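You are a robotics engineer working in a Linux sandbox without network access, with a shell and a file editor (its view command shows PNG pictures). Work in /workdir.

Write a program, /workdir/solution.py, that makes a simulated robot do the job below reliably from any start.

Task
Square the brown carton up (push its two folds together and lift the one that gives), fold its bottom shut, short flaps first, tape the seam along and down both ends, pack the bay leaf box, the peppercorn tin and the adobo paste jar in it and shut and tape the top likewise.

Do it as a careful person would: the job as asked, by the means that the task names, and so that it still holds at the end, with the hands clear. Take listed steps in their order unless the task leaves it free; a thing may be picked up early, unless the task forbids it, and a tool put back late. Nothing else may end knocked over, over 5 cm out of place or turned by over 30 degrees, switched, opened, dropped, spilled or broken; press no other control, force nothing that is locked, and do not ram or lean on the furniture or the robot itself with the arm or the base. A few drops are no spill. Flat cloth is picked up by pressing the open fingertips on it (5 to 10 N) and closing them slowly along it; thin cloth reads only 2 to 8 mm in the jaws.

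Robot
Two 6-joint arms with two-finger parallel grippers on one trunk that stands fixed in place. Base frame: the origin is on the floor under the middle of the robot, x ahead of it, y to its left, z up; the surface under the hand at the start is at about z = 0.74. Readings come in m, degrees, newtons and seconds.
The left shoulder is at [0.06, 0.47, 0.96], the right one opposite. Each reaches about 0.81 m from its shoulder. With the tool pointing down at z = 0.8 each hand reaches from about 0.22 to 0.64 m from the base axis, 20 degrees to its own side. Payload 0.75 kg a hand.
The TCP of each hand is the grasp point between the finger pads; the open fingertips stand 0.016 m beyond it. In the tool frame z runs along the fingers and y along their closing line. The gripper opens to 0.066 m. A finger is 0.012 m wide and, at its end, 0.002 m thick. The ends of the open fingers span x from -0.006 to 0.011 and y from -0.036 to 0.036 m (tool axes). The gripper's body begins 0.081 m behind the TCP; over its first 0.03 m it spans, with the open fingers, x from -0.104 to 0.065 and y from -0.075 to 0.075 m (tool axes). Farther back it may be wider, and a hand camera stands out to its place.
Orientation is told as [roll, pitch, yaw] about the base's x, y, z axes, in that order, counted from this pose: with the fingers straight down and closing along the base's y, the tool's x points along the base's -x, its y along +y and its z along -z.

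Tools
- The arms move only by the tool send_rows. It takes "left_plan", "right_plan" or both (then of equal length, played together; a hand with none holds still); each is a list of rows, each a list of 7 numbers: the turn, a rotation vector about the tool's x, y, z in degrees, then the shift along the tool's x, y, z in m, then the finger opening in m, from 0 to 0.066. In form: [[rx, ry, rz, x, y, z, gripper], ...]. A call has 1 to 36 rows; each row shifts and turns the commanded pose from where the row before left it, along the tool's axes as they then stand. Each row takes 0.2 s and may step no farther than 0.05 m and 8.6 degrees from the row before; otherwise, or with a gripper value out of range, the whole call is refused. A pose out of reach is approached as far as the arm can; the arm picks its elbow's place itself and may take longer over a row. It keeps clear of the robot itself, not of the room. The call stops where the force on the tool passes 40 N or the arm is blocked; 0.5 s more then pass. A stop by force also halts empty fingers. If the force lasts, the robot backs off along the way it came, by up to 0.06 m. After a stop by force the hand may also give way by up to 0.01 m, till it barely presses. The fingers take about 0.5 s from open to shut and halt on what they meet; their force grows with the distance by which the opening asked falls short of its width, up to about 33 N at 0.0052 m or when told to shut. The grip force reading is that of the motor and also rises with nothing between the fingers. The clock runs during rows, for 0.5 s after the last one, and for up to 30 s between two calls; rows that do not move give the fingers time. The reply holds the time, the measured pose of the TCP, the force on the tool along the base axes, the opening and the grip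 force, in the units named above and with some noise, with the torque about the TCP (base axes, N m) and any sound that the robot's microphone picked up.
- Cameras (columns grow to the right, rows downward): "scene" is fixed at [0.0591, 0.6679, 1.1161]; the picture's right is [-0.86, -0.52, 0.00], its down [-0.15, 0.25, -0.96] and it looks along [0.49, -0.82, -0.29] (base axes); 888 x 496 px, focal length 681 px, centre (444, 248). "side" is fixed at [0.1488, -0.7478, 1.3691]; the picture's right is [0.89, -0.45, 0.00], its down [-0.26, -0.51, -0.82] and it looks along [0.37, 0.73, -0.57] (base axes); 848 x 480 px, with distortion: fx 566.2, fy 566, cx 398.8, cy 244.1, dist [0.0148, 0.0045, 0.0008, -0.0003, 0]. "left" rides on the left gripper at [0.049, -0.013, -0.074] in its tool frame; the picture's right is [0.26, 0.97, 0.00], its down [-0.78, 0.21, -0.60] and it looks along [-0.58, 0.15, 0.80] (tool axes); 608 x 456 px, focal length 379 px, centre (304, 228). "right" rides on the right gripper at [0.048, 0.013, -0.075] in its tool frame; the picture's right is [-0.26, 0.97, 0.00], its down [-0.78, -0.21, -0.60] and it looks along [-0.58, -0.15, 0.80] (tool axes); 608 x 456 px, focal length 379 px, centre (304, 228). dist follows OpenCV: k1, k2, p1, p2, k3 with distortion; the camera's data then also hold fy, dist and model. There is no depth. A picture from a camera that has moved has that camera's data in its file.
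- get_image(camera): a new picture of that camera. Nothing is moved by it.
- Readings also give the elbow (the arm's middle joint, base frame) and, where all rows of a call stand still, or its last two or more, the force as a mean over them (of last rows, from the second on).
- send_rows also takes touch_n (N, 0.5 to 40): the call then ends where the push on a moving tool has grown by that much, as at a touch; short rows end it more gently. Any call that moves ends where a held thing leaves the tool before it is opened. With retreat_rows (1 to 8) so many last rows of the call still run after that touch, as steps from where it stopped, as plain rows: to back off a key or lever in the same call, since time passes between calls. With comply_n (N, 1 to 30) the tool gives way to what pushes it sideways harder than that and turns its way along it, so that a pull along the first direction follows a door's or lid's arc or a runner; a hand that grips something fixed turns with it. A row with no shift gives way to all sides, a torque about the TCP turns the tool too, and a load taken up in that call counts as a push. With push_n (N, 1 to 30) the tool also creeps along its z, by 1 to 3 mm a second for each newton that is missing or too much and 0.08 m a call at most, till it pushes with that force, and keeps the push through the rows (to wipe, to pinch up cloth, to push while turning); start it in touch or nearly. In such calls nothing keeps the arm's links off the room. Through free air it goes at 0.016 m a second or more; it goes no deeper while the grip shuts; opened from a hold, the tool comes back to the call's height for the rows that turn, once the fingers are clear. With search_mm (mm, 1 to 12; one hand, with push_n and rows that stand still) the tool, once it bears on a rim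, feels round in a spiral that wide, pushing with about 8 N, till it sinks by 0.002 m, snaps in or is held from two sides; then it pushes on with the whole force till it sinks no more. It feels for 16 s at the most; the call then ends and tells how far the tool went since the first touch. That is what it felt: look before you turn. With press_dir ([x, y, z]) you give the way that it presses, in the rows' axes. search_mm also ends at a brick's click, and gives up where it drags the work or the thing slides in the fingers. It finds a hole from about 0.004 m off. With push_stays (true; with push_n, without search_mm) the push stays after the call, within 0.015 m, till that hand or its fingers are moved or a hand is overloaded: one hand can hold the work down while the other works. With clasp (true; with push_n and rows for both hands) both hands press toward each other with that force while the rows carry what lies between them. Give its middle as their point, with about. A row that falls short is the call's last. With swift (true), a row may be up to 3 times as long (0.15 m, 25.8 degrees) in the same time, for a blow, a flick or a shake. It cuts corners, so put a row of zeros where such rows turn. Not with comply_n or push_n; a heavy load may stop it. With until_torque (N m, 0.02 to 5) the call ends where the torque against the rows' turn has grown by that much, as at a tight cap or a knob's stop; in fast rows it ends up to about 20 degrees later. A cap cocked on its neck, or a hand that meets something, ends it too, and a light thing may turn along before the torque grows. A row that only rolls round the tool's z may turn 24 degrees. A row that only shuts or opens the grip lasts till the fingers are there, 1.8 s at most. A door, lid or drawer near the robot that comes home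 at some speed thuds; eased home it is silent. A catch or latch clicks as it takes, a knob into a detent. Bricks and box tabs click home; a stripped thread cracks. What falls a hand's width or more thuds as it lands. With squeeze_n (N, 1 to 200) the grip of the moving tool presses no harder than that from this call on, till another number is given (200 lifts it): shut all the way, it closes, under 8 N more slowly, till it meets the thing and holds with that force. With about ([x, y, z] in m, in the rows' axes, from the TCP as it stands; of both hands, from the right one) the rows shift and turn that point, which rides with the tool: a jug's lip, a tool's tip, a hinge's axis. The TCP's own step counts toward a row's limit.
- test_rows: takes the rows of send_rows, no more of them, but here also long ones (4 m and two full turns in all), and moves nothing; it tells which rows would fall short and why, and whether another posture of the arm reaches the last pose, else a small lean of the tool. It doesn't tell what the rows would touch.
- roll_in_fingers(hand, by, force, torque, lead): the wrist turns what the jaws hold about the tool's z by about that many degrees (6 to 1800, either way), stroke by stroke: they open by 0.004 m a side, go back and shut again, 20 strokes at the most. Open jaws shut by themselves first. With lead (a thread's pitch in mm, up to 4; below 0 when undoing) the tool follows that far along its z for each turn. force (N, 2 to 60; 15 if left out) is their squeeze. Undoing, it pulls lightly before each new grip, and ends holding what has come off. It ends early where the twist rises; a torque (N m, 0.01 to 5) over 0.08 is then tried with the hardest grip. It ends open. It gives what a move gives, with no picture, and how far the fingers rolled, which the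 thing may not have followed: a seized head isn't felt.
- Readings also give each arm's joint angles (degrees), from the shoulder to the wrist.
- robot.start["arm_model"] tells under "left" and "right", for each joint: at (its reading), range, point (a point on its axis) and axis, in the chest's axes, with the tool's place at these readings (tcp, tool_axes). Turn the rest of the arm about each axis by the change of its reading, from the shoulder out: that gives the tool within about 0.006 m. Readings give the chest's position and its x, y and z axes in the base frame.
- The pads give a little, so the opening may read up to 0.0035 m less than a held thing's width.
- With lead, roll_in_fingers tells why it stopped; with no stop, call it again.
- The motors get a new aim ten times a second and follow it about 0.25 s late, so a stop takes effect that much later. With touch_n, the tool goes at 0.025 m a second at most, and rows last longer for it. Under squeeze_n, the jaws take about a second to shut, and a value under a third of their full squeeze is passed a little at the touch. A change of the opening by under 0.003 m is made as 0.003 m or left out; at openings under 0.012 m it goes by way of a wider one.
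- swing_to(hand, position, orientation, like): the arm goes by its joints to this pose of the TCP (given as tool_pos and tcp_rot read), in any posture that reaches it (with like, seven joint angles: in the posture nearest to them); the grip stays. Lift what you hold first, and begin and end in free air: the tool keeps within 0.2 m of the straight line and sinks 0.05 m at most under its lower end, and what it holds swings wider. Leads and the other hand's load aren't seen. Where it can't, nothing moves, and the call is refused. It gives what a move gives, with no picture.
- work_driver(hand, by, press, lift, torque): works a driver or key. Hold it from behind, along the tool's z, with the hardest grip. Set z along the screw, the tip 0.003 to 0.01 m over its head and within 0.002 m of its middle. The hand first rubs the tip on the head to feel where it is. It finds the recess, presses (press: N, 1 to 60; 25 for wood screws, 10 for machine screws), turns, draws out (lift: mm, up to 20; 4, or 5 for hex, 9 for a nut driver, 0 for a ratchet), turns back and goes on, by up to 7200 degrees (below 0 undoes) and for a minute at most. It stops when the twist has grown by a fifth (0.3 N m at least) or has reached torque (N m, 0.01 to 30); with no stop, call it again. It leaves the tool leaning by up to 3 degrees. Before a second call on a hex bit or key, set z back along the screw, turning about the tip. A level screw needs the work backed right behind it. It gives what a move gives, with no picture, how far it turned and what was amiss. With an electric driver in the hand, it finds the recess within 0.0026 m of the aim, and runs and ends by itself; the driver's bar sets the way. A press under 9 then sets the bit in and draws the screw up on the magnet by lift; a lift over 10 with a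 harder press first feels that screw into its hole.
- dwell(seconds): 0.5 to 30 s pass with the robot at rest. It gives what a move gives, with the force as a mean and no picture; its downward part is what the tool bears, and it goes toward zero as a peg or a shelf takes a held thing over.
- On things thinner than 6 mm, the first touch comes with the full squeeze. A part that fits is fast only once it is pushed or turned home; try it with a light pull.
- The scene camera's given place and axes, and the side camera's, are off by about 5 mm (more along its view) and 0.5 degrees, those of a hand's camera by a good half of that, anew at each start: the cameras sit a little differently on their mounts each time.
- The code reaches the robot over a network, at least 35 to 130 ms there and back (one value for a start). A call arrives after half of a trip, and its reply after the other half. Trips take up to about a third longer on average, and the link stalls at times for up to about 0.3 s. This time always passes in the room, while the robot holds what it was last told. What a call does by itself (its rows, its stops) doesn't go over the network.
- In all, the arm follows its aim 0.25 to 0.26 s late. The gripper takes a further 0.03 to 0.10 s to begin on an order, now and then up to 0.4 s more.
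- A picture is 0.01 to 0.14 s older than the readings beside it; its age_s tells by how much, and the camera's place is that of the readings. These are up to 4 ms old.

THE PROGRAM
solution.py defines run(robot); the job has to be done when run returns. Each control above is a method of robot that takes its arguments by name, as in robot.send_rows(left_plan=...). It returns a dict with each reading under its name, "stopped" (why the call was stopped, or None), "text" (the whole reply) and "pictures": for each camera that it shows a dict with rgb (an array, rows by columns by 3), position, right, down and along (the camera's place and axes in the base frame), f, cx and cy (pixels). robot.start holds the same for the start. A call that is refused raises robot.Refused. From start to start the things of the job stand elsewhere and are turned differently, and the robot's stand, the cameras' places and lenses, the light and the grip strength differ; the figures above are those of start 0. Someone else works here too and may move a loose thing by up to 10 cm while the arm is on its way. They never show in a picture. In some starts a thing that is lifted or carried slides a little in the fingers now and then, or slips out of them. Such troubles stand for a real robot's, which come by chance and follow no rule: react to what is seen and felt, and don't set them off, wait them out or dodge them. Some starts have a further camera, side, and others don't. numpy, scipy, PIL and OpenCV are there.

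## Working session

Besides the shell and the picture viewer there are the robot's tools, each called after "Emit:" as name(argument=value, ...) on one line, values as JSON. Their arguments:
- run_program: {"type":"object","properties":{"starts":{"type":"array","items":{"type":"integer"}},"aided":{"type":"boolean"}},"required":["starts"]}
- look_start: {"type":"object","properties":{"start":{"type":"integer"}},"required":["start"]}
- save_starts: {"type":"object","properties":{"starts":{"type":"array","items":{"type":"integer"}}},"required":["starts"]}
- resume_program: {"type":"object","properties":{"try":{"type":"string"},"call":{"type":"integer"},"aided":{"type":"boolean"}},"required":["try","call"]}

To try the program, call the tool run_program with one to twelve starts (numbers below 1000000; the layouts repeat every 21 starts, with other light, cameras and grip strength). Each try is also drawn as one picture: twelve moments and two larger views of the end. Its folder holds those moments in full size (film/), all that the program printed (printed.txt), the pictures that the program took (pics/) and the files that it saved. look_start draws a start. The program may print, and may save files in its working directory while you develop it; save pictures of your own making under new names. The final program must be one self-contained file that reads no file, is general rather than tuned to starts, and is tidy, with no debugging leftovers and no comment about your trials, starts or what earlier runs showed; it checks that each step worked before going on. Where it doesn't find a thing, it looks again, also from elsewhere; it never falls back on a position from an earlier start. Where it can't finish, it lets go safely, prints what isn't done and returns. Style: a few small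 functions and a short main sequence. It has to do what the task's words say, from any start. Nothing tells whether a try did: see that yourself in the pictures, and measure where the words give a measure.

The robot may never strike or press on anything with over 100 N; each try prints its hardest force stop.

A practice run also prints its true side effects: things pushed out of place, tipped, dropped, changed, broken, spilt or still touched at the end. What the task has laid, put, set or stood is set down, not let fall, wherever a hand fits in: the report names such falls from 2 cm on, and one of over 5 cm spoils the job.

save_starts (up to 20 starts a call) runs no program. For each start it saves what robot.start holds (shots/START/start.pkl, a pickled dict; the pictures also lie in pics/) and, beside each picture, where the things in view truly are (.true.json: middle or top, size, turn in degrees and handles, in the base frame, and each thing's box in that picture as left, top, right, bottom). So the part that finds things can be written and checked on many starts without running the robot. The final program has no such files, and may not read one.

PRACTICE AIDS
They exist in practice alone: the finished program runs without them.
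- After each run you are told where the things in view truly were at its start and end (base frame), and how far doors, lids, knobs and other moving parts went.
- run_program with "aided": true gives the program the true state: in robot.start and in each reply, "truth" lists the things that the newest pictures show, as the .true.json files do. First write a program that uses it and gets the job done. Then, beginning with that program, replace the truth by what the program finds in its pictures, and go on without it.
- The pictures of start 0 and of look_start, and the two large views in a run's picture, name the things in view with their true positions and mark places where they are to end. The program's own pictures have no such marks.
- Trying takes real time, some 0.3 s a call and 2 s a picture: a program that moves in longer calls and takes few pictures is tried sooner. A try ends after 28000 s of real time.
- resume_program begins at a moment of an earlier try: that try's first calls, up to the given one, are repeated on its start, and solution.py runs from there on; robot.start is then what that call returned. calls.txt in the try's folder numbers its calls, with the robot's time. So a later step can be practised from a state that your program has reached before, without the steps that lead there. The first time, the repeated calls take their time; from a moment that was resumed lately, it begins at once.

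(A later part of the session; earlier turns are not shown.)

View /tmp/a.png

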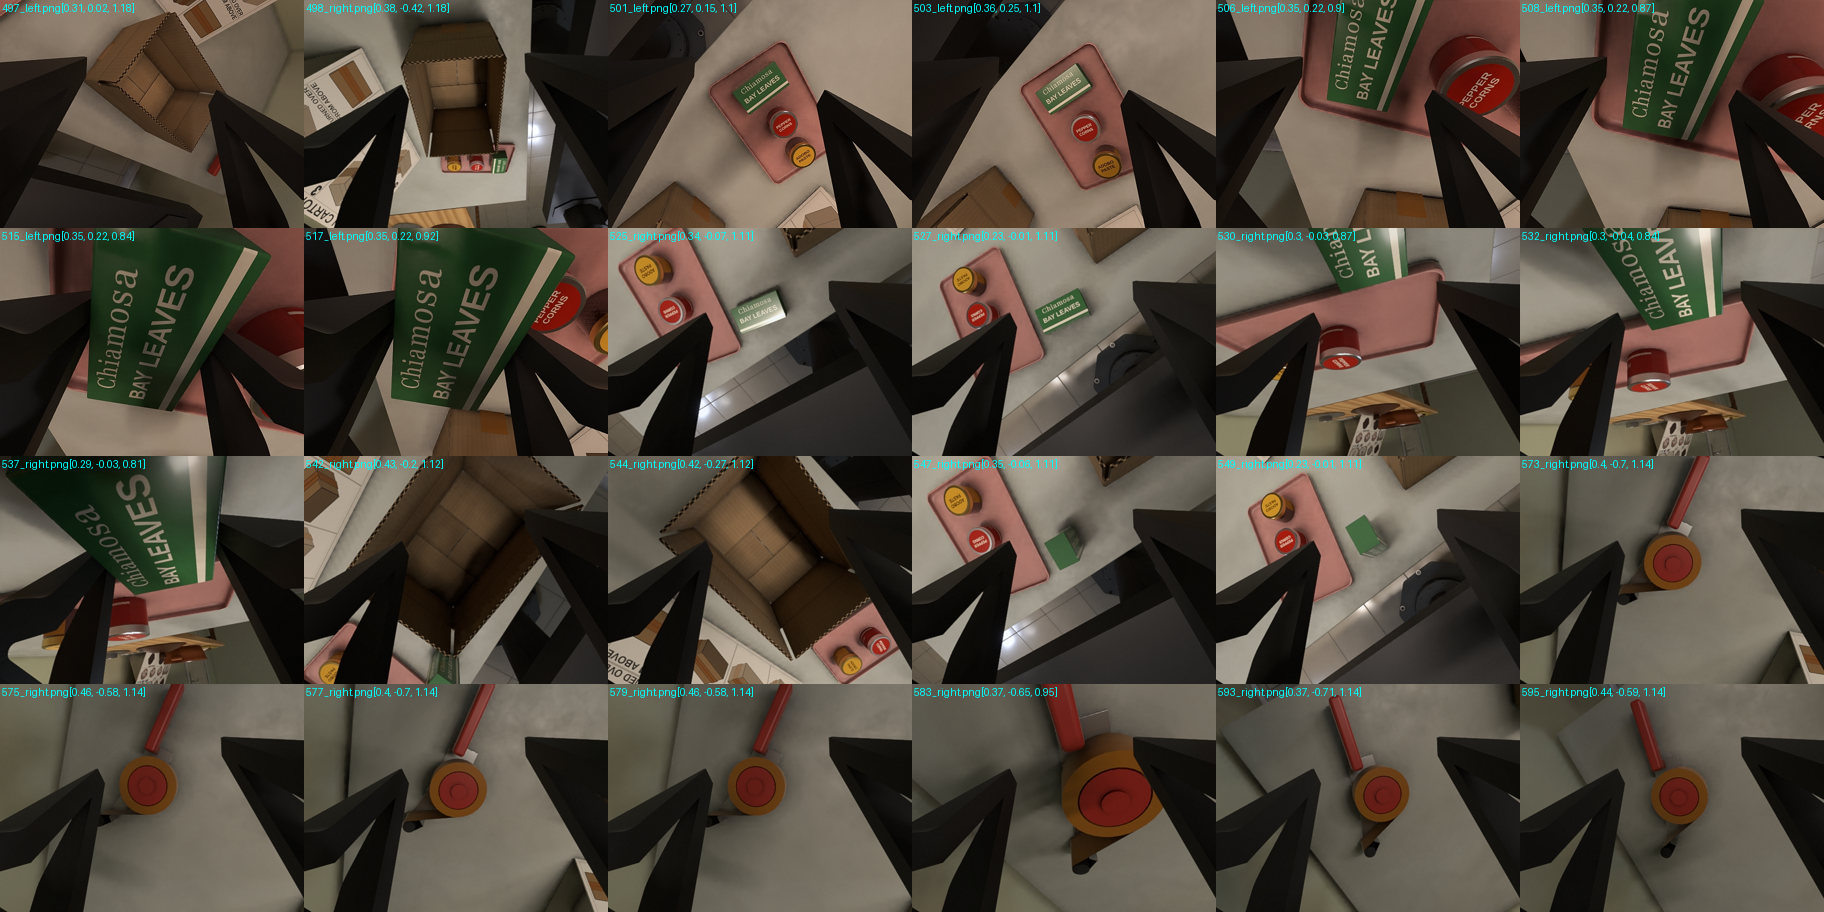

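```bash
cd /workdir; cat mk.sh mky.sh; ls tools src_dev dev 2>/dev/null | head -80; sed -n 1,181p src/h_plan.py
```

```text
#!/bin/sh
# dev build; STOP=name from the environment
cd /workdir; { cat src/[a-z]_*.py dev/h2.py; echo "STOP = '$STOP'"; } > solution.py; python3 -c "import ast;ast.parse(open('solution.py').read())"
#!/bin/sh
cd /workdir; { cat src/[a-z]_*.py dev/h2.py dev/res2.py dev/y1.py dev/y2.py; echo "STOP = ''; RUN, CALL, LOST = '$1', $2, ${3:-None}"; } > solution.py
dev:
e20.py
e21.py
e22.py
e23.py
f0.py
h2.py
harness.py
k1.py
res.py
res2.py
t1.py
t2.py
t3.py
t4.py
t5.py
t6.py
t7.py
x1.py
y1.py
y2.py

tools:
calib1.py
calib2.py
calib3.py
calib4.py
cans.py
cans2.py
clasp.py
clean.py
common.py
crop.py
dry.py
dry2.py
dryf.sh
dryx.py
ed.py
endpics.py
flapdata.py
flex.py
flex2.py
flex3.py
glare.py
gunreach.py
inside.py
inside2.py
jumps.py
keep2.py
keep3.py
keepout.py
lagfit.py
lagfit2.py
layouts.py
lib.py
montage.py
oor.py
pickviews.py
plans.py
plotlay.py
roller.py
servo1.py
stiff.py
tapecheck.py
tapepics.py
trace.py
truth.py


# ---------------------------------------------------------------- choosing where to work

HAND_PARTS = (((-0.017, 0.027), (-0.075, 0.075), (-0.1, -0.076)), ((0.027, 0.068), (-0.035, 0.035), (-0.095, -0.073)),
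              ((-0.04, 0.035), (-0.035, 0.035), (-0.23, -0.1)), ((-0.12, -0.063), (-0.045, 0.045), (-0.142, -0.1)))
HAND_POINTS = np.vstack([block(*[np.linspace(low, high, 2 + int((high - low) / 0.035)) for low, high in part])
                         for part in HAND_PARTS])
PLATFORM = V(0.19, 0.83)                         # the front and the top of what the arms stand on
FLAT_RIM = flat_outline()[0][::3] * V(1, 1, 0)


def rim_points(kind):
    """Points round the foot of a thing."""
    *half, radius, _ = kind.hull
    steps = block(np.linspace(-1, 1, 9), (-1, 1), [0]), block((-1, 1), np.linspace(-1, 1, 9), [0])
    return np.array([step * V(*half, 0) + radius * unit(step) for step in np.vstack(steps)])


def distance_beyond(*excess):
    """The distance from a body, given how far points lie beyond its faces; below zero within it."""
    return np.linalg.norm(np.maximum(excess, 0), axis=0) + np.minimum(np.max(excess, axis=0), 0)


def over(value, limit, scale):
    return (max(0.0, value - limit) / scale) ** 2


class Room:
    """Where the things stand, and between which distances from the robot there is known to be bare table."""

    def __init__(self, front, back):
        self.front, self.back, self.things = front, back, {}
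        self.parking = None             # where the gun lies between its uses

    def note(self, kind, site):
        self.things[kind.name] = (kind, site)
        return site

    def site(self, kind):
        return self.things[kind.name][1]

    def gap(self, points, without=()):
        """The least distance from points to a thing; below zero within one."""
        least = 1.0
        for kind, site in self.things.values():
            if not any(kind is other for other in without):
                *half, radius, top = kind.hull
                local = (points - site.place) @ site.axes
                side = distance_beyond(*(np.abs(local[:, :2]) - half).T) - radius
                least = min(least, distance_beyond(side, local[:, 2] - top).min())
        return least

    def crowding(self, points, without=()):
        """A cost that grows as a thing's foot comes near other things or the back of the table."""
        return over(-self.gap(points, without), -0.022, 0.008) + over(points[:, 0].max(), self.back - 0.005, 0.008)

    def strain(self, side, pose, without=(), margin=0.018):
        """A cost that grows as a hand nears the end of its reach, a straight wrist, the robot's frame or a thing."""
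        p, R, grip = pose[:3]
        wrist = p - R[:, 2] * HAND
        span, q = np.linalg.norm(wrist - SHOULDER[side]), posture(side, p, R)
        hand = p + np.vstack([HAND_POINTS, *finger_points(grip)]) @ R.T
        joints = 30 if q is None else over(0.3, q[4], 0.05) + over(q[1], JOINT_MAX[1] - 0.06, 0.02)
        return (joints + over(span, 0.568, 0.008) + over(0.2, span, 0.02)
                + over(0.02, distance_beyond(*(hand[:, ::2] - PLATFORM).T).min(), 0.006)
                + over(-self.gap(hand, without), -margin, 0.008))

    def strains(self, pairs, without=()):
        return [self.strain(side, pose, without) for pair in pairs for side, pose in zip(SHOULDER, pair)]


def best_site(costs, liked, seeds, leeway=V(0.05, 0.05, 10), present=None):
    """The site with the least costs and nearest to one that is liked; the present one if that will do."""
    site = lambda x: Site(liked.place + V(x[0], x[1], 0), liked.yaw + x[2])
    score = lambda x: -sum(costs(site(x))) - np.sum((x / leeway) ** 2)
    x = max((climb(score, V(*seed), V(0.03, 0.03, 8)) for seed in seeds), key=score)
    say('    site', site(x).place[:2].round(3), '%.0f' % site(x).yaw, 'cost %.1f' % -score(x), {i: round(float(c), 1) for i, c in enumerate(costs(site(x))) if c > 0.5}, present and 'present %.1f' % -score(V(*(present.place - liked.place)[:2], present.yaw - liked.yaw)) or '')
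    if present and score(V(*(present.place - liked.place)[:2], present.yaw - liked.yaw)) > score(x) - 1.5:
        return present
    return site(x)


SEEDS = [(0, 0, 0), (-0.06, -0.03, 0), (0.03, -0.02, -15), (0, -0.05, 20)]
HOME = Site(V(0.41, -0.18, TABLE), -98)


def squaring_site(room, start, without=()):
    """Where both hands get at the flat carton's folds, and can clasp it once it is open."""
    def costs(flat):
        pairs = [(at_left_fold(flat, 0.008), at_right_fold(flat, 0, gap=0.015)),
                 (at_left_fold(flat, 0.018, 0.002, 38), at_right_fold(flat, 138)),
                 tumbling(flat.moved(u=-0.008), UPEND, False, 0.02)]
        slid = swivelled(flat, start.yaw - flat.yaw)
        return [*room.strains(pairs, without), over(0.36, flat.place[0], 0.01), 1.5 * (abs(flat.yaw - start.yaw) > 0.1),
                *[room.crowding(site.points(FLAT_RIM), without) for site in (start.toward(slid, 0.6), slid, flat)]]
    seeds = [(0, -0.03, start.yaw + 95), (-0.03, -0.07, start.yaw + 95), *SEEDS]
    return best_site(costs, Site(V(0.4, -0.11, TABLE), -95), seeds, V(0.05, 0.05, 20), start)


def swivelling_site(room, start, goal):
    """Where on its way to a goal the flat carton can be swivelled."""
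    degrees = goal.yaw - start.yaw

    def costs(flat):
        pose = swivelling(flat, degrees, 0, 0.015)
        return [room.strain('right', pose),
                *[room.crowding(swivelled(flat, degrees * share).points(FLAT_RIM)) for share in (0, 0.5, 1)]]
    return best_site(costs, swivelled(goal, -degrees), SEEDS[:1], V(0.02, 0.02, 0.01))


def folding_poses(rim):
    return [(left_on_short(rim, 80), right_on_short(rim, -rim.u, -18)),
            creasing(rim, rim.u, 80, 0.018), creasing(rim, -rim.u, -18, 0.018),
            (left_on_near(rim, -30), wedging(rim, -0.12, OPEN)),
            (left_on_near(rim, 72), wedging(rim, 0, OPEN)),
            (bracing(rim, 0.025), right_on_far(rim, -10))]


def taping_poses(rim):
    return [(holding(rim), rolling(rim, u, 0.07)) for u in (0.2, -0.02)]


def closing_site(room, carton, without, present=None):
    """Where the upper flaps can be shut and taped."""
    def costs(box):
        rim = carton.but(site=box).rim
        pairs = taping_poses(rim) + ([] if carton.flaps == SHUT else folding_poses(rim))
        return [*room.strains(pairs, without), room.crowding(box.points(rim_points(BOX)), without)]
    return best_site(costs, HOME, SEEDS, V(0.06, 0.06, 10), present)


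def landing_site(room, how, liked, free):
    """Where near a liked site a tumble can end, with some free space between the carton and other things."""
    def costs(box):
        foot = box.points(rim_points(BOX))
        return [*room.strains([tumbling(box, how, True, gap) for gap in (0, 0.035)], [GUN]), room.crowding(foot, [GUN]),
                over(-room.gap(foot, [GUN]), -free, 0.015)]
    return best_site(costs, liked, SEEDS[:1], V(0.04, 0.05, 8))


def lying_site(room):
    def costs(box):
        pairs = [tumbling(box, LAY_BACK, True, 0.02), tumbling(box, STAND_UP, False, 0.02)]
        foot = box.points(block((-END, 0, END), (-0.055, 0.127), [0]))
        return [*room.strains(pairs, [GUN]), room.crowding(foot, [GUN])]
    return best_site(costs, HOME, SEEDS)


def turning_site(room, carton, yaw):
    """Where a stage of turning the carton round can end at a yaw, and the next one begin."""
    wall = steered_wall(carton.site.yaw, yaw)

    def costs(box):
        pairs = [steering(led_to(carton, box), wall, 0.015), steering(carton.but(site=box).rim, wall + 90, 0.015)]
        circle = box.points(drum(0, 0, math.hypot(END, SIDE_WALL) - 0.005, [0]))
        return [*room.strains(pairs, [GUN, BOX]), room.crowding(circle, [GUN, BOX])]
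    return best_site(costs, Site(HOME.place, yaw), SEEDS[:2], V(0.04, 0.04, 3))


def shifting(room, carton, goal):
    """The tumble without a turn that takes the carton to a goal, clasped as near to its middle as the arms allow."""
    def cost(how):
        pairs = [tumbling(site, how, False, gap) for site in (carton.site, goal) for gap in (0, 0.02)]
        return sum(room.strains(pairs, [GUN, BOX])) + (how.offset[1] / 0.02) ** 2 + over(how.dip, 9, 4)
    return min((Tumble(carton.lie, carton.lie, 0, V(0, v, 0.034), -14, dip)
                for v in np.linspace(-0.04, 0.04, 9) for dip in (9, 17, 25, 33)), key=cost)


def parking_site(room, home, flat, boxes):
    """Where near its home the gun is out of the way of the flat carton and the right hand."""
    poses = [at_right_fold(flat, 0, gap=0.015)] + [tumbling(box, how, done, 0.03)[1] for box, how, done in boxes]

    def costs(gun):
        alone = Room(room.front, room.back)
        alone.note(GUN, gun)
        return [*[alone.strain('right', pose, margin=0.022) for pose in poses],
                over(home.place[1] - gun.place[1], 0.19, 0.005),
                over(-alone.gap(flat.points(FLAT_RIM)), -0.03, 0.008),
                alone.strain('right', raised(pivoting(gun, 44), 0.07), [GUN])]
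    return best_site(costs, home, [(0, 0, 0), (0, -0.18, 0)], V(0.02, 0.1, 5))
```

```bash
cd /workdir; grep -n "^def \|^class \|^[A-Z_, ]* = " src/a_geo.py src/d_things.py src/d_survey.py src/c_see.py | cut -c1-190; grep -n -A22 "^def send\|^def park\|^def view_from\|^def lower_round" src/*.py | cut -d- -f3- | cut -c1-170; cat runs/109_start564/pics/549_right.json
```

```text
src/a_geo.py:11:X, Y, Z = np.eye(3)
src/a_geo.py:12:NONE = np.zeros(3)
src/a_geo.py:13:TABLE = 0.74
src/a_geo.py:14:OPEN = 0.066
src/a_geo.py:17:class Trouble(Exception):
src/a_geo.py:23:def V(*values):
src/a_geo.py:27:def unit(v):
src/a_geo.py:31:def spin(vector):
src/a_geo.py:36:def turn(axis, degrees):
src/a_geo.py:40:def rotvec(R):
src/a_geo.py:44:def angle_between(A, B):
src/a_geo.py:48:def frame(z, x):
src/a_geo.py:55:def rx(a):
src/a_geo.py:60:def ry(a):
src/a_geo.py:65:def rz(a):
src/a_geo.py:70:def sind(degrees):
src/a_geo.py:74:def cosd(degrees):
src/a_geo.py:78:def heading(azimuth):
src/a_geo.py:82:def bearing(vector):
src/a_geo.py:86:def block(x, y, z):
src/a_geo.py:90:def drum(x, y, radius, z):
src/a_geo.py:94:class Site:
src/a_geo.py:123:DOWN = np.diag([-1.0, 1.0, -1.0])
src/a_geo.py:124:SHOULDER = {'left': V(0.06, 0.47, 0.96), 'right': V(0.06, -0.47, 0.96)}
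src/a_geo.py:125:JOINT_SIGNS = {'left': V(-1, 1, 1, -1, 1, -1), 'right': V(1, 1, 1, 1, 1, 1)}
src/a_geo.py:126:JOINT_MIN = np.radians([-172, -102, 4, -170, -102, -170])
src/a_geo.py:127:JOINT_MAX = np.radians([172, 68, 175, 170, 123, 170])
src/a_geo.py:128:STIFFNESS = V(80, 160, 280, 85, 250, 13)
src/a_geo.py:129:UPPER_ARM, FOREARM, HAND = V(0.06, 0, 0.3), 0.3, 0.1997
src/a_geo.py:130:FLANGE = np.array([[0, 0, 1.0], [0, 1, 0], [-1, 0, 0]])
src/a_geo.py:133:def chain(side, q):
src/a_geo.py:147:def pointing(azimuth, tilt):
src/a_geo.py:152:def forward(side, q):
src/a_geo.py:156:def jacobian(side, q):
src/a_geo.py:161:def posture(side, p, R, near=None):
src/a_geo.py:171:    M = (rz(arm[0]) @ ry(arm[1] + arm[2] - math.pi / 2)).T @ R @ FLANGE.T
src/a_geo.py:177:def inverse(side, p, R, near=None):
src/a_geo.py:183:def refine(side, q, p, R):
src/a_geo.py:186:    J = jacobian(side, q) * V(1, 1, 1, 0.1, 0.1, 0.1)[:, None]
src/a_geo.py:190:def lag(side, q, way):
src/d_things.py:5:END, SIDE_WALL = 0.1135, 0.0785                  # from the carton's middle to the outside of its walls
src/d_things.py:6:MIDDLE = {'lying': 0.0785, 'inverted': 0.126, 'upright': 0.054}    # height of its middle over the table
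src/d_things.py:7:RIM = 0.051                                      # from its middle to the creases of the flaps
src/d_things.py:11:CARD = Colour(35, 85, 0.17)
src/d_things.py:15:BAY = Kind('bay leaf box', Colour(115, 165, 0.07, 6), [block((-0.045, 0.045), (-0.025, 0.025), [0.04])],
src/d_things.py:17:TIN = Kind('peppercorn tin', Colour(-8, 22, 0.5), [drum(0, 0, 0.022, [0.044])], (0, 0, 0.0265, 0.045), 0)
src/d_things.py:18:JAR = Kind('adobo paste jar', Colour(64, 92, 0.5), [drum(0, 0, 0.025, (0.036, 0.044))], (0, 0, 0.0265, 0.045), 0)
src/d_things.py:19:LIDDED = TIN.name, JAR.name
src/d_things.py:20:TRAY = Kind('tray', Colour(-25, 22, 0.16), [block((-0.085, 0.085), (-0.13, 0.13), (0, 0.013))],
src/d_things.py:22:GUN = Kind('tape gun', Colour(-8, 76, 0.55),
src/d_things.py:25:FLAT = Kind('flat carton', CARD, [block((-0.184, 0.184), (-0.125, 0.125), (0.001, 0.01))],
src/d_things.py:27:BOX = Kind('carton', CARD, None, (END, SIDE_WALL, 0.005, 0.185), 180)
src/d_things.py:30:def tipped(kind, bodies, up, forward, size):
src/d_things.py:37:def on_its_side(kind, colour):
src/d_things.py:43:BAY_BLOCK = block((-0.045, 0.045), (-0.025, 0.025), (0, 0.036))
src/d_things.py:44:TIN_UPSIDE_DOWN = TIN._replace(bodies=[drum(0, 0, 0.0255, (0.012, 0.044))])
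src/d_things.py:45:GUN_PARTS = [*GUN.bodies, drum(0.141, -0.05, 0.013, (0.005, 0.053))]
src/d_things.py:46:GUN_UPSIDE_DOWN = GUN._replace(bodies=[          # its plate hides most of the roll
src/d_things.py:50:LIES = {BAY.name: [BAY, BAY._replace(bodies=[BAY_BLOCK]), tipped(BAY, [BAY_BLOCK], -Y, X, (0.045, 0.018, 0.05)),
src/d_things.py:59:def fit_thing(views, kind, rough):
src/d_things.py:68:def find(views, kind, middle, size):
src/d_things.py:78:def search(rig, arm, lies, near):
src/d_things.py:97:def look_for(rig, arm, kind, near):
src/d_things.py:101:def hover_over(rig, arm, kind, site, pose):
src/d_things.py:113:def lower_round(rig, arm, *poses):
src/d_things.py:123:STANDING, SHORT_IN, NEAR_IN = (0, 0, 0, 0), (66, 66, 0, 0), (87, 87, 45, 0)
src/d_things.py:124:AJAR, SHUT = (87, 87, 50, 50), (90, 90, 90, 90)
src/d_things.py:127:class Carton(namedtuple('Carton', 'site lie flaps open_below skew')):
src/d_things.py:153:def carton_views(rig, arms, carton):
src/d_things.py:161:def fit_carton(views, guess):
src/d_things.py:172:def slot_width(view, rim):
src/d_things.py:179:def bare_length(view, rim, line):
src/d_things.py:192:def is_taped(rig, rim):
src/d_things.py:201:def bare_depth(view, middle):
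src/d_survey.py:1:PARKED = {'left': V(0.33, 0.42, 1.08), 'right': V(0.33, -0.56, 1.08)}
src/d_survey.py:2:CALIBRATION_VIEWS = {
src/d_survey.py:9:def send(rig, arm, pose):
src/d_survey.py:13:def park(rig, arm):
src/d_survey.py:17:def view_from(rig, arm, eye, spot, roll=0):
src/d_survey.py:22:def calibrate(rig):
src/c_see.py:3:def mount(side):
src/c_see.py:9:def camera_pose(side, q, errors):
src/c_see.py:15:def looking(side, eye, spot, roll):
src/c_see.py:21:        R = frame(along, np.cross(heading(roll + rolled), along)) @ rx(math.radians(-8)) @ axes.T
src/c_see.py:28:def finger_points(opening):
src/c_see.py:36:def disc(radius):
src/c_see.py:40:def sample(image, pixels, outside=0):
src/c_see.py:44:class View:
src/c_see.py:51:        R = np.column_stack([picture['right'], picture['down'], picture['along']]) @ axes.T
src/c_see.py:108:def best_match(plan, grid, bodies, yaws, rim):
src/c_see.py:126:def find_edges(view, image, pixels, normals, reach, least):
src/c_see.py:136:def climb(score, x, steps):
src/c_see.py:152:def outline(view, bodies):
src/c_see.py:170:def fit_outline(views, colour, bodies, guess, doubt):
src/c_see.py:204:LONG, WIDE, FLAP, BOARD = 0.22, 0.15, 0.076, 0.0035
src/c_see.py:205:CARD_SPREAD = V(0.05, 0.07)
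src/c_see.py:208:def flat_outline():
src/c_see.py:228:def spot_flat(view):
src/c_see.py:236:def locate_camera(view):
src/c_see.py:259:ERROR_SIZES = np.r_[np.radians([1.5, 0.5, 0.5, 3, 2, 3]), [0.003] * 3, np.radians([0.3] * 3)]
src/c_see.py:262:def adjust(sightings, rough):
src/d_survey.py:9:def send(rig, arm, pose):
    rig.travel(*[pose if other is arm else None for other in rig.arms])


src/d_survey.py:13:def park(rig, arm):
    send(rig, arm, (PARKED[arm.side], DOWN, OPEN))


src/d_survey.py:17:def view_from(rig, arm, eye, spot, roll=0):
    send(rig, arm, looking(arm.side, V(*eye), spot, roll))
    return rig.look(arm)


def calibrate(rig):
    """Finds the flat carton, and from several views of it the errors of both arms. Returns its site and the views."""
    park(rig, rig.left)
    for y in (-0.24, -0.05, -0.42, -0.24):
        rough = spot_flat(view_from(rig, rig.right, (0.3, y, 1.17), V(0.42, y, TABLE), 90))
        if not rough:
            continue
        views = []
        for arm in (rig.right, rig.left):
            own = [view_from(rig, arm, eye, rough.at(0.07, 0), roll) for eye, roll in CALIBRATION_VIEWS[arm.side]]
            arm.grey = np.median([view.commonest((-0.12, -0.05), (0.2, 0.3)) for view in own], axis=0)
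            views += own
            park(rig, arm)
        sightings = [(view, found) for view in views if (found := locate_camera(view))]
        errors, flat, misfits = adjust(sightings, rough)
        say('    misfits', misfits.round(1), errors)
        if (misfits < 10).sum() >= 7:
            for arm in rig.arms:

src/d_things.py:113:def lower_round(rig, arm, *poses):
    """Lowers the open fingers round a thing; they must not land on anything."""
    rig.one(arm, arm.line(*poses, step=0.008))
    say('      miss', (arm.miss() * 1000).round())
    if arm.miss()[2] < -0.009:
        raise Trouble('a finger has landed on something')
    rig.settle(arm)


# Angles of the left, right, near and far flap.
STANDING, SHORT_IN, NEAR_IN = (0, 0, 0, 0), (66, 66, 0, 0), (87, 87, 45, 0)
AJAR, SHUT = (87, 87, 50, 50), (90, 90, 90, 90)


class Carton(namedtuple('Carton', 'site lie flaps open_below skew')):
    """The carton as it is, or may be: flaps are the upper ones, and skew is 90 when it is flat."""

    @property
    def rim(self):
        return self.site.moved(z=MIDDLE[self.lie] + RIM)

    def but(self, **changes):
        return self._replace(**changes)

src/h_plan.py:170:def parking_site(room, home, flat, boxes):
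    """Where near its home the gun is out of the way of the flat carton and the right hand."""
    poses = [at_right_fold(flat, 0, gap=0.015)] + [tumbling(box, how, done, 0.03)[1] for box, how, done in boxes]

    def costs(gun):
        alone = Room(room.front, room.back)
        alone.note(GUN, gun)
        return [*[alone.strain('right', pose, margin=0.022) for pose in poses],
                over(home.place[1] - gun.place[1], 0.19, 0.005),
                over(-alone.gap(flat.points(FLAT_RIM)), -0.03, 0.008),
                alone.strain('right', raised(pivoting(gun, 44), 0.07), [GUN])]
    return best_site(costs, home, [(0, 0, 0), (0, -0.18, 0)], V(0.02, 0.1, 5))
{"position": [0.2326, -0.0057, 1.1093], "right": [-0.5664, -0.7739, -0.2836], "down": [-0.7931, 0.6053, -0.0678], "along": [0.2241, 0.1866, -0.9566], "f": 378.9, "cx": 304.0, "cy": 228.0, "age_s": 0.088}
```

```bash
cd /workdir; cat dev/h2.py dev/res2.py dev/y1.py dev/y2.py | cut -c1-200; cat tools/lib.py; sed -n 133,200p src/a_geo.py; sed -n 43,100p src/d_things.py
```

```text
import os, pickle, time, traceback, io
np.set_printoptions(precision=3, suppress=True, linewidth=170)
DRY = False
FITS = []
LOG = open('log.txt', 'w')
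def say(*a, **k): print(*a, **k, file=LOG, flush=True)
class Spy:
    def __init__(s, robot, first=0):
        s.robot = robot; s.start = robot.start; s.Refused = robot.Refused; s.n = first; s.log = []; s.truth = {}; s.rig = None; s.rep = robot.start; s.note('start', {}, robot.start)
    def note(s, name, kw, rep):
        for t in rep.get('truth', []):
            n = t['name'].replace('brown carton ', ''); old = s.truth.get(n)
            if old and 'centre' in t and n in ('bay leaf box', 'peppercorn tin', 'adobo paste jar', 'pink tray', 'leaflet', 'red tape gun', 'brown carton'):
                far = all(np.linalg.norm(V(*r[h + '_tool_pos']) - c) > (0.13 if 'tin' in n or 'jar' in n or 'bay' in n else 0.22) for r in (rep, s.rep) if 'left_tool_pos' in r for h in ('left', 'right
                if (far or n in ('pink tray', 'leaflet')) and np.linalg.norm(V(*t['centre']) - old['centre']) > 0.006: say('    MOVED', n, old['centre'], t['centre'], old['yaw'], t['yaw'], t['tilt'], 
            s.truth[n] = dict(t, call=s.n)
        if 'left_tool_pos' in rep: s.rep = rep
        arms = {a.side: pickle.loads(pickle.dumps(a.__dict__)) for a in (s.rig.left, s.rig.right)} if s.rig else None
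        s.log.append(dict(call=s.n, name=name, kw={k: v for k, v in kw.items() if 'plan' not in k}, arms=arms,
                          rep={k: ({c: {a: b for a, b in p.items() if a != 'rgb'} for c, p in v.items()} if k == 'pictures' else v) for k, v in rep.items()}))
        if name not in ('start', 'get_image'):
            for line in rep['text'].split('\n'):
                if line.strip() and not line.startswith(('t:', 'left_', 'right_', 'chest', 'left joints', 'right joints', 'truth', 'stops so far')): say('    call', s.n, line[:230])
    def __getattr__(s, name):
        def call(**kw):
            rep = getattr(s.robot, name)(**kw); s.n += 1; s.note(name, kw, rep); return rep
        return call
NAMES = {'tray': 'pink tray', 'tape gun': 'red tape gun', 'flat carton': 'brown carton'}
def told(kind, site, text):
    T = SPY.truth; out = ['      saw', kind.name, site.place[:2], '%.1f' % site.yaw]
    if kind is BOX and 'left wall' in T and 'right wall' in T:
        a, b = V(*T['left wall']['centre']), V(*T['right wall']['centre']); t = dict(centre=(a + b) / 2, yaw=bearing(b - a), call=min(T['left wall']['call'], T['right wall']['call']))
        text += ' w %.1f' % T['left wall']['now'] + ' | ' + ' | '.join(FITS); FITS.clear()
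    else: t = T.get(NAMES.get(kind.name, kind.name))
    if t:
        c = V(*t['centre']) + (heading(t['yaw']) * 0.075 if kind is FLAT else 0)
        out += ['err', ((site.place - c)[:2] * 1000).round().astype(int), '%.1f' % ((site.yaw - t['yaw'] + 90) % 180 - 90) if kind.period else '', 'old' if t['call'] < SPY.n - 4 else '']
    say(*out, text)
def peek(arm): SPY.rig.look(arm)
def show(tag='', thing=None):
    T = SPY.truth; g = lambda n: T.get(n, {}).get('now'); c = T.get('brown carton', {}); r = SPY.rig
    f = lambda v: '/'.join('-' if x is None else f'{x:.0f}' for x in v)
    out = [f"[{SPY.n}] {tag} t={SPY.rep['t']:.0f}"] + [f"{a.side[0]}:e{f((a.at[0] - a.goal[0]) * 1000)} F{f(a.force)} o{a.opening * 1000:.0f}" + (f' J{f(np.degrees(a.reading - a.target))}' if np.abs(a
    if T: out += ['w', g('left wall'), 'b', f([g(n + ' bottom flap') for n in ('left', 'right', 'front', 'back')]), 't', f([g(n + ' top flap') for n in ('left', 'right', 'front', 'back')]), f(V(*c.get
    t = T.get('red tape gun' if thing == 1 else thing.name) if thing else None
    if t:
        arm = min(r.arms, key=lambda a: np.linalg.norm(a.at[0] - t['centre'])); p, R = arm.at
        out += ['|', f(V(*t['centre']) * 1000), f([t['yaw'], t['tilt']]), 'in hand', f(R.T @ (V(*t['centre']) - p) * 1000), 'old' if t['call'] != SPY.n else '']
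    say(*out)
NAMES_OF_STEPS = 'survey plan square upend b_tape1 b_spin b_tape2 back stand pack1 pack2 pack3 t_tape1 t_spin t_tape2 gun'.split()
real_run, real_insist, RealRig = run, Job.insist, Rig
def insist(job, step, times=8):
    if times == 1: return real_insist(job, step, 1)
    SPY.job = job; real_insist(job, step); name = NAMES_OF_STEPS.pop(0); say('CHECKPOINT', name, SPY.n, 't=%.0f' % SPY.rep['t'])
    if name == STOP: raise SystemError('stop')
Job.insist = insist
def Rig(robot):
    SPY.rig = RealRig(robot); return SPY.rig
def run(robot):
    global SPY
    SPY = Spy(robot)
    try: real_run(SPY)
    except Exception: say('FAILED', *[l for l in traceback.format_exc().split('\n') if 'File' in l or 'Error' in l or 'Trouble' in l][-6:], sep='\n')
    finally: pickle.dump(SPY.log, open('log.pkl', 'wb'))
def restore(robot, run_dir, call):
    global SPY
    L = [e for e in pickle.load(open(f'/workdir/runs/{run_dir}/log.pkl', 'rb')) if e['call'] <= call]
    rep = [e for e in L if 'left_tool_pos' in e['rep']][-1]['rep']
    SPY = Spy.__new__(Spy); SPY.__dict__.update(robot=robot, start=rep, Refused=robot.Refused, n=call, log=[], truth={}, rig=None, rep=rep)
    for e in L: SPY.truth.update({t['name'].replace('brown carton ', ''): dict(t, call=e['call']) for t in e['rep'].get('truth', [])})
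    rig = Rig(SPY)
    for a in rig.arms: a.__dict__.update(pickle.loads(pickle.dumps(L[-1]['arms'][a.side]))); a.read(rep)
    return rig
# test set-up: the tin and the jar are each laid on their side once; the try ends after packing
ANGLES = [63, 60, 58, 66, 52]; FIXTURE = [TIN.name] * 5; real_lift = lift_up
def lift_up(rig, arm, kind):
    real_lift(rig, arm, kind)
    if kind.name in FIXTURE and not kind.period:
        FIXTURE.remove(kind.name); p, R = arm.goal; axis = R[:, 1]; along = np.cross(Z, axis)
        for (a, d), h in itertools.product([(axis, k * a) for a in (ANGLES.pop(0), 45) for k in (-1, 1)], (0.04, 0.055, 0.07, 0.09, 0.11)):
            pose = V(p[0], p[1], TABLE + h), turn(a, d) @ R, 0, NONE
            qs = [inverse(arm.side, *w[:2], arm.target) for w in arm.line((p, pose[1]), pose)]
            if all(q is not None for q in qs) and np.abs(np.diff(qs, axis=0)).max() < 0.35 and SPY.job.room.strain(arm.side, pose, (kind, TRAY)) < 8 and (pose[0] + HAND_POINTS @ pose[1].T)[:, 2].min()
        else: return say('FIXTURE none')
        say('FIXTURE', kind.name, a is axis, d, h)
        rig.one(arm, arm.line((p, pose[1]), pose, step=0.02))
        rig.one(arm, arm.line(*[(None, None, OPEN)] * 4, in_reach(arm.side, raised((*pose[:2], OPEN), 0.1)), *[(None, None, 0)] * 5))
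        raise Trouble('fixture')
real_told = told
def told(kind, site, text):
    t = SPY.truth.get(kind.name); real_told(kind, site, text + (f" tilt {t['tilt']}" if t and kind.name in LIDDED else ''))
def run(robot):
    global RUN, CALL
    if not RUN:
        import glob, re
        best = []; now = robot.dwell(seconds=0.5)
        for d in glob.glob('/workdir/runs/096_*'):
            c = int(re.search(r'CHECKPOINT stand (\d+)', open(d + '/log.txt').read())[1]); e = [e for e in pickle.load(open(d + '/log.pkl', 'rb')) if e['call'] <= c and 'left_tool_pos' in e['rep']][-1
            best.append((abs(e['rep']['t'] + 0.7 - now['t']) / 100 + sum(np.linalg.norm(V(*e['rep'][h + '_tool_pos']) - now[h + '_tool_pos']) for h in SHOULDER), d.split('/')[-1], c))
        _, RUN, CALL = min(best); say('RESUMED', min(best))
    rig = restore(robot, RUN, CALL); job = SPY.job = Job(rig); T = {}
    for e in pickle.load(open(f'/workdir/runs/{RUN}/log.pkl', 'rb')):
        if e['call'] <= CALL: T.update({t['name']: t for t in e['rep'].get('truth', [])})
    import re
    room = job.room = Room(*map(float, re.search(r'front (\S+) back (\S+)', open(f'/workdir/runs/{RUN}/log.txt').read()).groups()))
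    box = Site(V(*T['brown carton inside']['top'][:2], TABLE), T['brown carton inside']['yaw']).facing(-90)
    job.carton = Carton(box, 'upright', STANDING, False, 0); job.guesses = [job.carton]; room.note(BOX, box)
    for kind in (GUN, TRAY, BAY, TIN, JAR):
        t = T[NAMES.get(kind.name, kind.name)]; site = room.note(kind, Site(V(*t['centre'][:2], TABLE), t['yaw']))
        if kind in job.waiting and site.near(box, 0.1, 1000): job.strike_off(kind)
    if LOST: job.in_hand = getattr(rig, LOST[0]), LOST[1], None; FIXTURE.clear(); [arm.halted() for arm in rig.arms]; job.withdraw()
    try:
        for count in (1, 2): real_insist(job, lambda: job.pack(count)); say('CHECKPOINT pack', count, SPY.n)
        say('flaws', job.flaws)
    except Exception: say('FAILED', traceback.format_exc()[-900:])
    finally: pickle.dump(SPY.log, open('log.pkl', 'wb'))
import sys, pickle, json, glob, time
sys.path.insert(0,'/workdir/tools')
for _f in sorted(glob.glob('/workdir/src/[a-x]_*.py')): exec(compile(open(_f).read(),_f,'exec'))
np.set_printoptions(precision=4, suppress=True, linewidth=170)
from montage import montage
def layout(s):
    T={}
    for f in glob.glob(f'/workdir/shots/{s}/pics/*.true.json'):
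        for t in json.load(open(f))['things']: T[t['name'].replace('brown carton ','')]=t
    i=T['inside']; B=turn(Z,i['yaw']); c=V(*i['top'][:2],TABLE)+B@V(0,0.0447,0)
    return T,c,i['yaw']
def rectify(view,o,ea,eb,ra,rb,res,grid=0.01,gamma=0.7):
    a=np.arange(ra[0],ra[1],res); b=np.arange(rb[1],rb[0],-res); A,B=np.meshgrid(a,b)
    u=view.pixels(o+A[...,None]*ea+B[...,None]*eb).astype(np.float32)
    im=cv2.remap(view.rgb,u[...,0],u[...,1],cv2.INTER_CUBIC); im=(255*(np.clip(im,0,255)/255.)**gamma).astype(np.uint8)
    if grid:
        ov=im.copy()
        for k in range(int(np.ceil(ra[0]/grid)),int(ra[1]/grid)+1):
            x=int(round((k*grid-ra[0])/res)); cv2.line(ov,(x,0),(x,len(b)),(0,255,255) if k%5==0 else (0,90,255),1)
        for k in range(int(np.ceil(rb[0]/grid)),int(rb[1]/grid)+1):
            y=int(round((rb[1]-k*grid)/res)); cv2.line(ov,(0,y),(len(a),y),(0,255,255) if k%5==0 else (0,90,255),1)
        im=cv2.addWeighted(im,0.7,ov,0.3,0)
        for k in range(int(np.ceil(ra[0]/grid/5)),int(ra[1]/grid/5)+1): cv2.putText(im,str(int(round(k*5000*grid))),(int((k*5*grid-ra[0])/res),12),0,0.45,(255,255,0))
        for k in range(int(np.ceil(rb[0]/grid/5)),int(rb[1]/grid/5)+1): cv2.putText(im,str(int(round(k*5000*grid))),(0,int((rb[1]-k*5*grid)/res)),0,0.45,(255,255,0))
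    return im
def loadpic(f):
    p=json.load(open(f.replace('.png','.json'))); p={k:np.array(v) if isinstance(v,list) else v for k,v in p.items()}; p['rgb']=cv2.imread(f)[...,::-1].copy(); return p
class FakeArm:
    def __init__(s,side,pic,errors,opening=OPEN,near=None):
        s.side=side; s.errors=errors; s.opening=opening; place,axes=mount(side)
        R=np.column_stack([pic['right'],pic['down'],pic['along']])@axes.T; U,_,W=np.linalg.svd(R); R=U@W
        s.reading=near if near is not None else inverse(side,pic['position']-R@place,R)
def views_of(run, errors=None, upto=10**6):
    """Hand-camera views of a run: (call, View, truth so far)."""
    d=glob.glob(f'/workdir/runs/{run}')[0]; log=pickle.load(open(d+'/log.pkl','rb')); fs=[f for f in sorted(glob.glob(d+'/pics/*.png'),key=lambda f:int(f.split('/')[-1].split('_')[0])) if '/000_' not in f]
    n=sum(e['name']=='get_image' for e in log); fs=fs[len(fs)-n:]; k=0; T={}; out=[]
    if errors is None and glob.glob(d+'/ck_*.pkl'): errors={s:a['errors'] for s,a in pickle.load(open(glob.glob(d+'/ck_*.pkl')[0],'rb'))['arms'].items()}
    for e in log:
        for t in e['rep'].get('truth',[]): T[t['name'].replace('brown carton ','')]=dict(t,call=e['call'])
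        if e['name']=='get_image':
            side=e['kw']['camera']; f=fs[k]; k+=1
            if side not in('left','right') or e['call']>upto: continue
            assert side in f,(f,side)
            A=Arm.__new__(Arm); A.__dict__.update(e['arms'][side]); A.errors=errors[side] if errors else A.errors
            v=View(A,loadpic(f)); v.file=f; out.append((e['call'],v,dict(T)))
    return out
say=told=show=lambda *a,**k:None; FITS=[]
def chain(side, q):
    """The tool's place and axes, and a point on each joint's axis with its direction."""
    R1 = rz(q[0])
    R3 = R1 @ ry(q[1] + q[2] - math.pi / 2)
    R4 = R3 @ rx(q[3])
    R6 = R4 @ ry(q[4]) @ rx(q[5])
    shoulder = SHOULDER[side]
    elbow = shoulder + R1 @ ry(q[1]) @ UPPER_ARM
    wrist = elbow + R3[:, 0] * FOREARM
    points = np.array([shoulder, shoulder, elbow, wrist, wrist, wrist])
    axes = np.array([Z, R1[:, 1], R1[:, 1], R3[:, 0], R4[:, 1], R6[:, 0]])
    return wrist + R6[:, 0] * HAND, R6 @ FLANGE, points, axes


def pointing(azimuth, tilt):
    """Tool axes: tilted from straight down toward an azimuth."""
    return rz(math.radians(azimuth)) @ ry(math.radians(-tilt)) @ DOWN


def forward(side, q):
    return chain(side, q)[:2]


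def jacobian(side, q):
    p, _, points, axes = chain(side, q)
    return np.vstack([np.cross(axes, p - points).T, axes.T])


def posture(side, p, R, near=None):
    """Joint angles for a pose, with the wrist bent the way nearest to near; None out of reach."""
    d = p - R[:, 2] * HAND - SHOULDER[side]
    span, upper = np.linalg.norm(d), np.linalg.norm(UPPER_ARM)
    if not 0.1 < span < upper + FOREARM - 0.004:
        return None
    crank = math.atan2(UPPER_ARM[0], UPPER_ARM[2])
    rise = math.acos((upper ** 2 + span ** 2 - FOREARM ** 2) / (2 * upper * span))
    bend = math.acos((span ** 2 - upper ** 2 - FOREARM ** 2) / (2 * upper * FOREARM))
    arm = [math.atan2(d[1], d[0]), math.atan2(math.hypot(d[0], d[1]), d[2]) - rise - crank, bend + crank]
    M = (rz(arm[0]) @ ry(arm[1] + arm[2] - math.pi / 2)).T @ R @ FLANGE.T
    ways = [V(*arm, math.atan2(s * M[1, 0], -s * M[2, 0]), s * math.acos(min(1, max(-1, M[0, 0]))),
              math.atan2(s * M[0, 1], s * M[0, 2])) for s in (1, -1)]
    return ways[0] if near is None else min(ways, key=lambda way: np.abs(way - near).sum())


def inverse(side, p, R, near=None):
    """Likewise, but None also beyond the joints' limits."""
    q = posture(side, p, R, near)
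    return q if q is not None and np.all(q > JOINT_MIN) and np.all(q < JOINT_MAX) else None


def refine(side, q, p, R):
    """Joint angles close to q that agree with a finely measured pose."""
    p0, R0 = forward(side, q)
    J = jacobian(side, q) * V(1, 1, 1, 0.1, 0.1, 0.1)[:, None]
    return q + np.linalg.solve(J.T @ J + 1e-4 * np.eye(6), J.T @ np.r_[p - p0, 0.1 * rotvec(R @ R0.T)])


def lag(side, q, way):
    """How far the soft joints stay behind their aim: sag under the links' weight, and friction."""
    _, R, points, axes = chain(side, q)
    load = np.zeros(6)
    for joint, centre, mass in ((1, points[1:3].mean(0), 0.8), (2, points[2:4].mean(0), 0.75),
                                (5, points[3] + 0.09 * R[:, 2], 0.7)):
        load[:joint + 1] += (axes * np.cross(centre - points, -9.81 * mass * Z)).sum(1)[:joint + 1]
    friction = V(0.1, 0.25 + 0.085 * abs(load[1]), 0.45, 0.33, 0.3, 0.25)
    return np.radians(V(0, 0.13, 0.1, 0.4, 0.35, 0) * load - way * friction)


BAY_BLOCK = block((-0.045, 0.045), (-0.025, 0.025), (0, 0.036))
TIN_UPSIDE_DOWN = TIN._replace(bodies=[drum(0, 0, 0.0255, (0.012, 0.044))])
GUN_PARTS = [*GUN.bodies, drum(0.141, -0.05, 0.013, (0.005, 0.053))]
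GUN_UPSIDE_DOWN = GUN._replace(bodies=[          # its plate hides most of the roll
    np.array([point for point in drum(0.036, -0.01, 0.054, (0.005, 0.053)) if point[1] < -0.023]),
    block((-0.153, -0.044), (0.007, 0.028), (0.014, 0.044))])
# How a thing may look after a fall. The bay leaf box shows its colour on its sides only in good light.
LIES = {BAY.name: [BAY, BAY._replace(bodies=[BAY_BLOCK]), tipped(BAY, [BAY_BLOCK], -Y, X, (0.045, 0.018, 0.05)),
                   tipped(BAY, [BAY_BLOCK], X, Y, (0.025, 0.018, 0.09))],
        TIN.name: [TIN, on_its_side(TIN, Colour(-8, 22, 0.5, 11)), TIN_UPSIDE_DOWN],
        JAR.name: [JAR, on_its_side(JAR, Colour(22, 92, 0.2, 11))],
        GUN.name: [GUN._replace(bodies=GUN_PARTS), GUN_UPSIDE_DOWN,
                   *[tipped(GUN, GUN_PARTS, heading(up), forward, (0.15, 0.025, 0.1))
                     for up, forward in ((-68, X), (-140, X), (83, -X))]]}


def fit_thing(views, kind, rough):
    """How well the pictures bear a thing out (pixels, and share of the outline), and its site near a rough one."""
    site = lambda x: Site(V(x[0], x[1], TABLE), x[2])
    x, share, pixels = fit_outline(views, kind.colour, lambda x: [site(x).points(body) for body in kind.bodies],
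                                   (*rough.place[:2], rough.yaw), (0.02, 0.02, 15 * (kind.period > 0)))
    told(kind, site(x), f'share {share:.2f} views {len(views)} h {kind.hull[3]} px {pixels:.0f}')
    return pixels, share, site(x)


def find(views, kind, middle, size):
    """The rough site of a thing within a square round a middle, or None."""
    height = TABLE + min(0.07, kind.bodies[0][:, 2].max())
    plans, grids = zip(*[view.from_above(view.marks(kind.colour), height, middle, size, 0.004) for view in views])
    plan = sum(plans) / np.maximum(1, sum(np.abs(plan) for plan in plans))
    score, rough = best_match(plan, grids[0], kind.bodies, range(-180, kind.period - 179, 10), 0.012)
    say('      found', kind.name, '%.2f' % score) if score < 0.45 else None
    return rough if score > 0.2 else None


def search(rig, arm, lies, near):
    """How a thing lies, and its site: seen twice from above its last site, or else from higher up and round about."""
    views, length, has_lid = [], lies[0].hull[0], lies[0].name in LIDDED
    for du, dv, height in ((0, 0, 0), (0, 0, 0), (0, 0, 0.1),
                           (0, 0.12, 0.1), (0, -0.12, 0.1), (-0.12, 0, 0.1), (0.12, 0, 0.1)):
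        spot = np.clip(near.place + V(du, dv, 0.03), V(0.28, -0.8, 0), V(0.68, 0.45, 1))
        away = bearing(spot - SHOULDER[arm.side])
        eye = spot + Z * (0.29 + height + min(length, 0.08)) - 0.08 * heading(away + 55 * (-1) ** len(views))
        views = [*views[-1:], view_from(rig, arm, eye, spot, away)]
        choices = [views, views[:1], views[1:]] if has_lid else [views]       # a lid may glare in one picture
        fits = [(*fit_thing(some, lie, rough), lie) for lie in lies for some in choices
                if len(views) > 1 and (rough := find(some, lie, spot, 0.16 + length))]
        clear_lids = [fit for fit in fits if has_lid and fit[3] is lies[0] and fit[0] > 300 and fit[1] > 0.7]
        pixels, share, site, lie = max(clear_lids or fits, key=lambda fit: fit[0] * fit[1], default=(0, 0, None, None))
        if share > 0.35 and pixels > (300 if has_lid else 1000):
            return lie, site
    raise Trouble(f'the {lies[0].name} was not found')


def look_for(rig, arm, kind, near):
    return search(rig, arm, [kind], near)[1]
```

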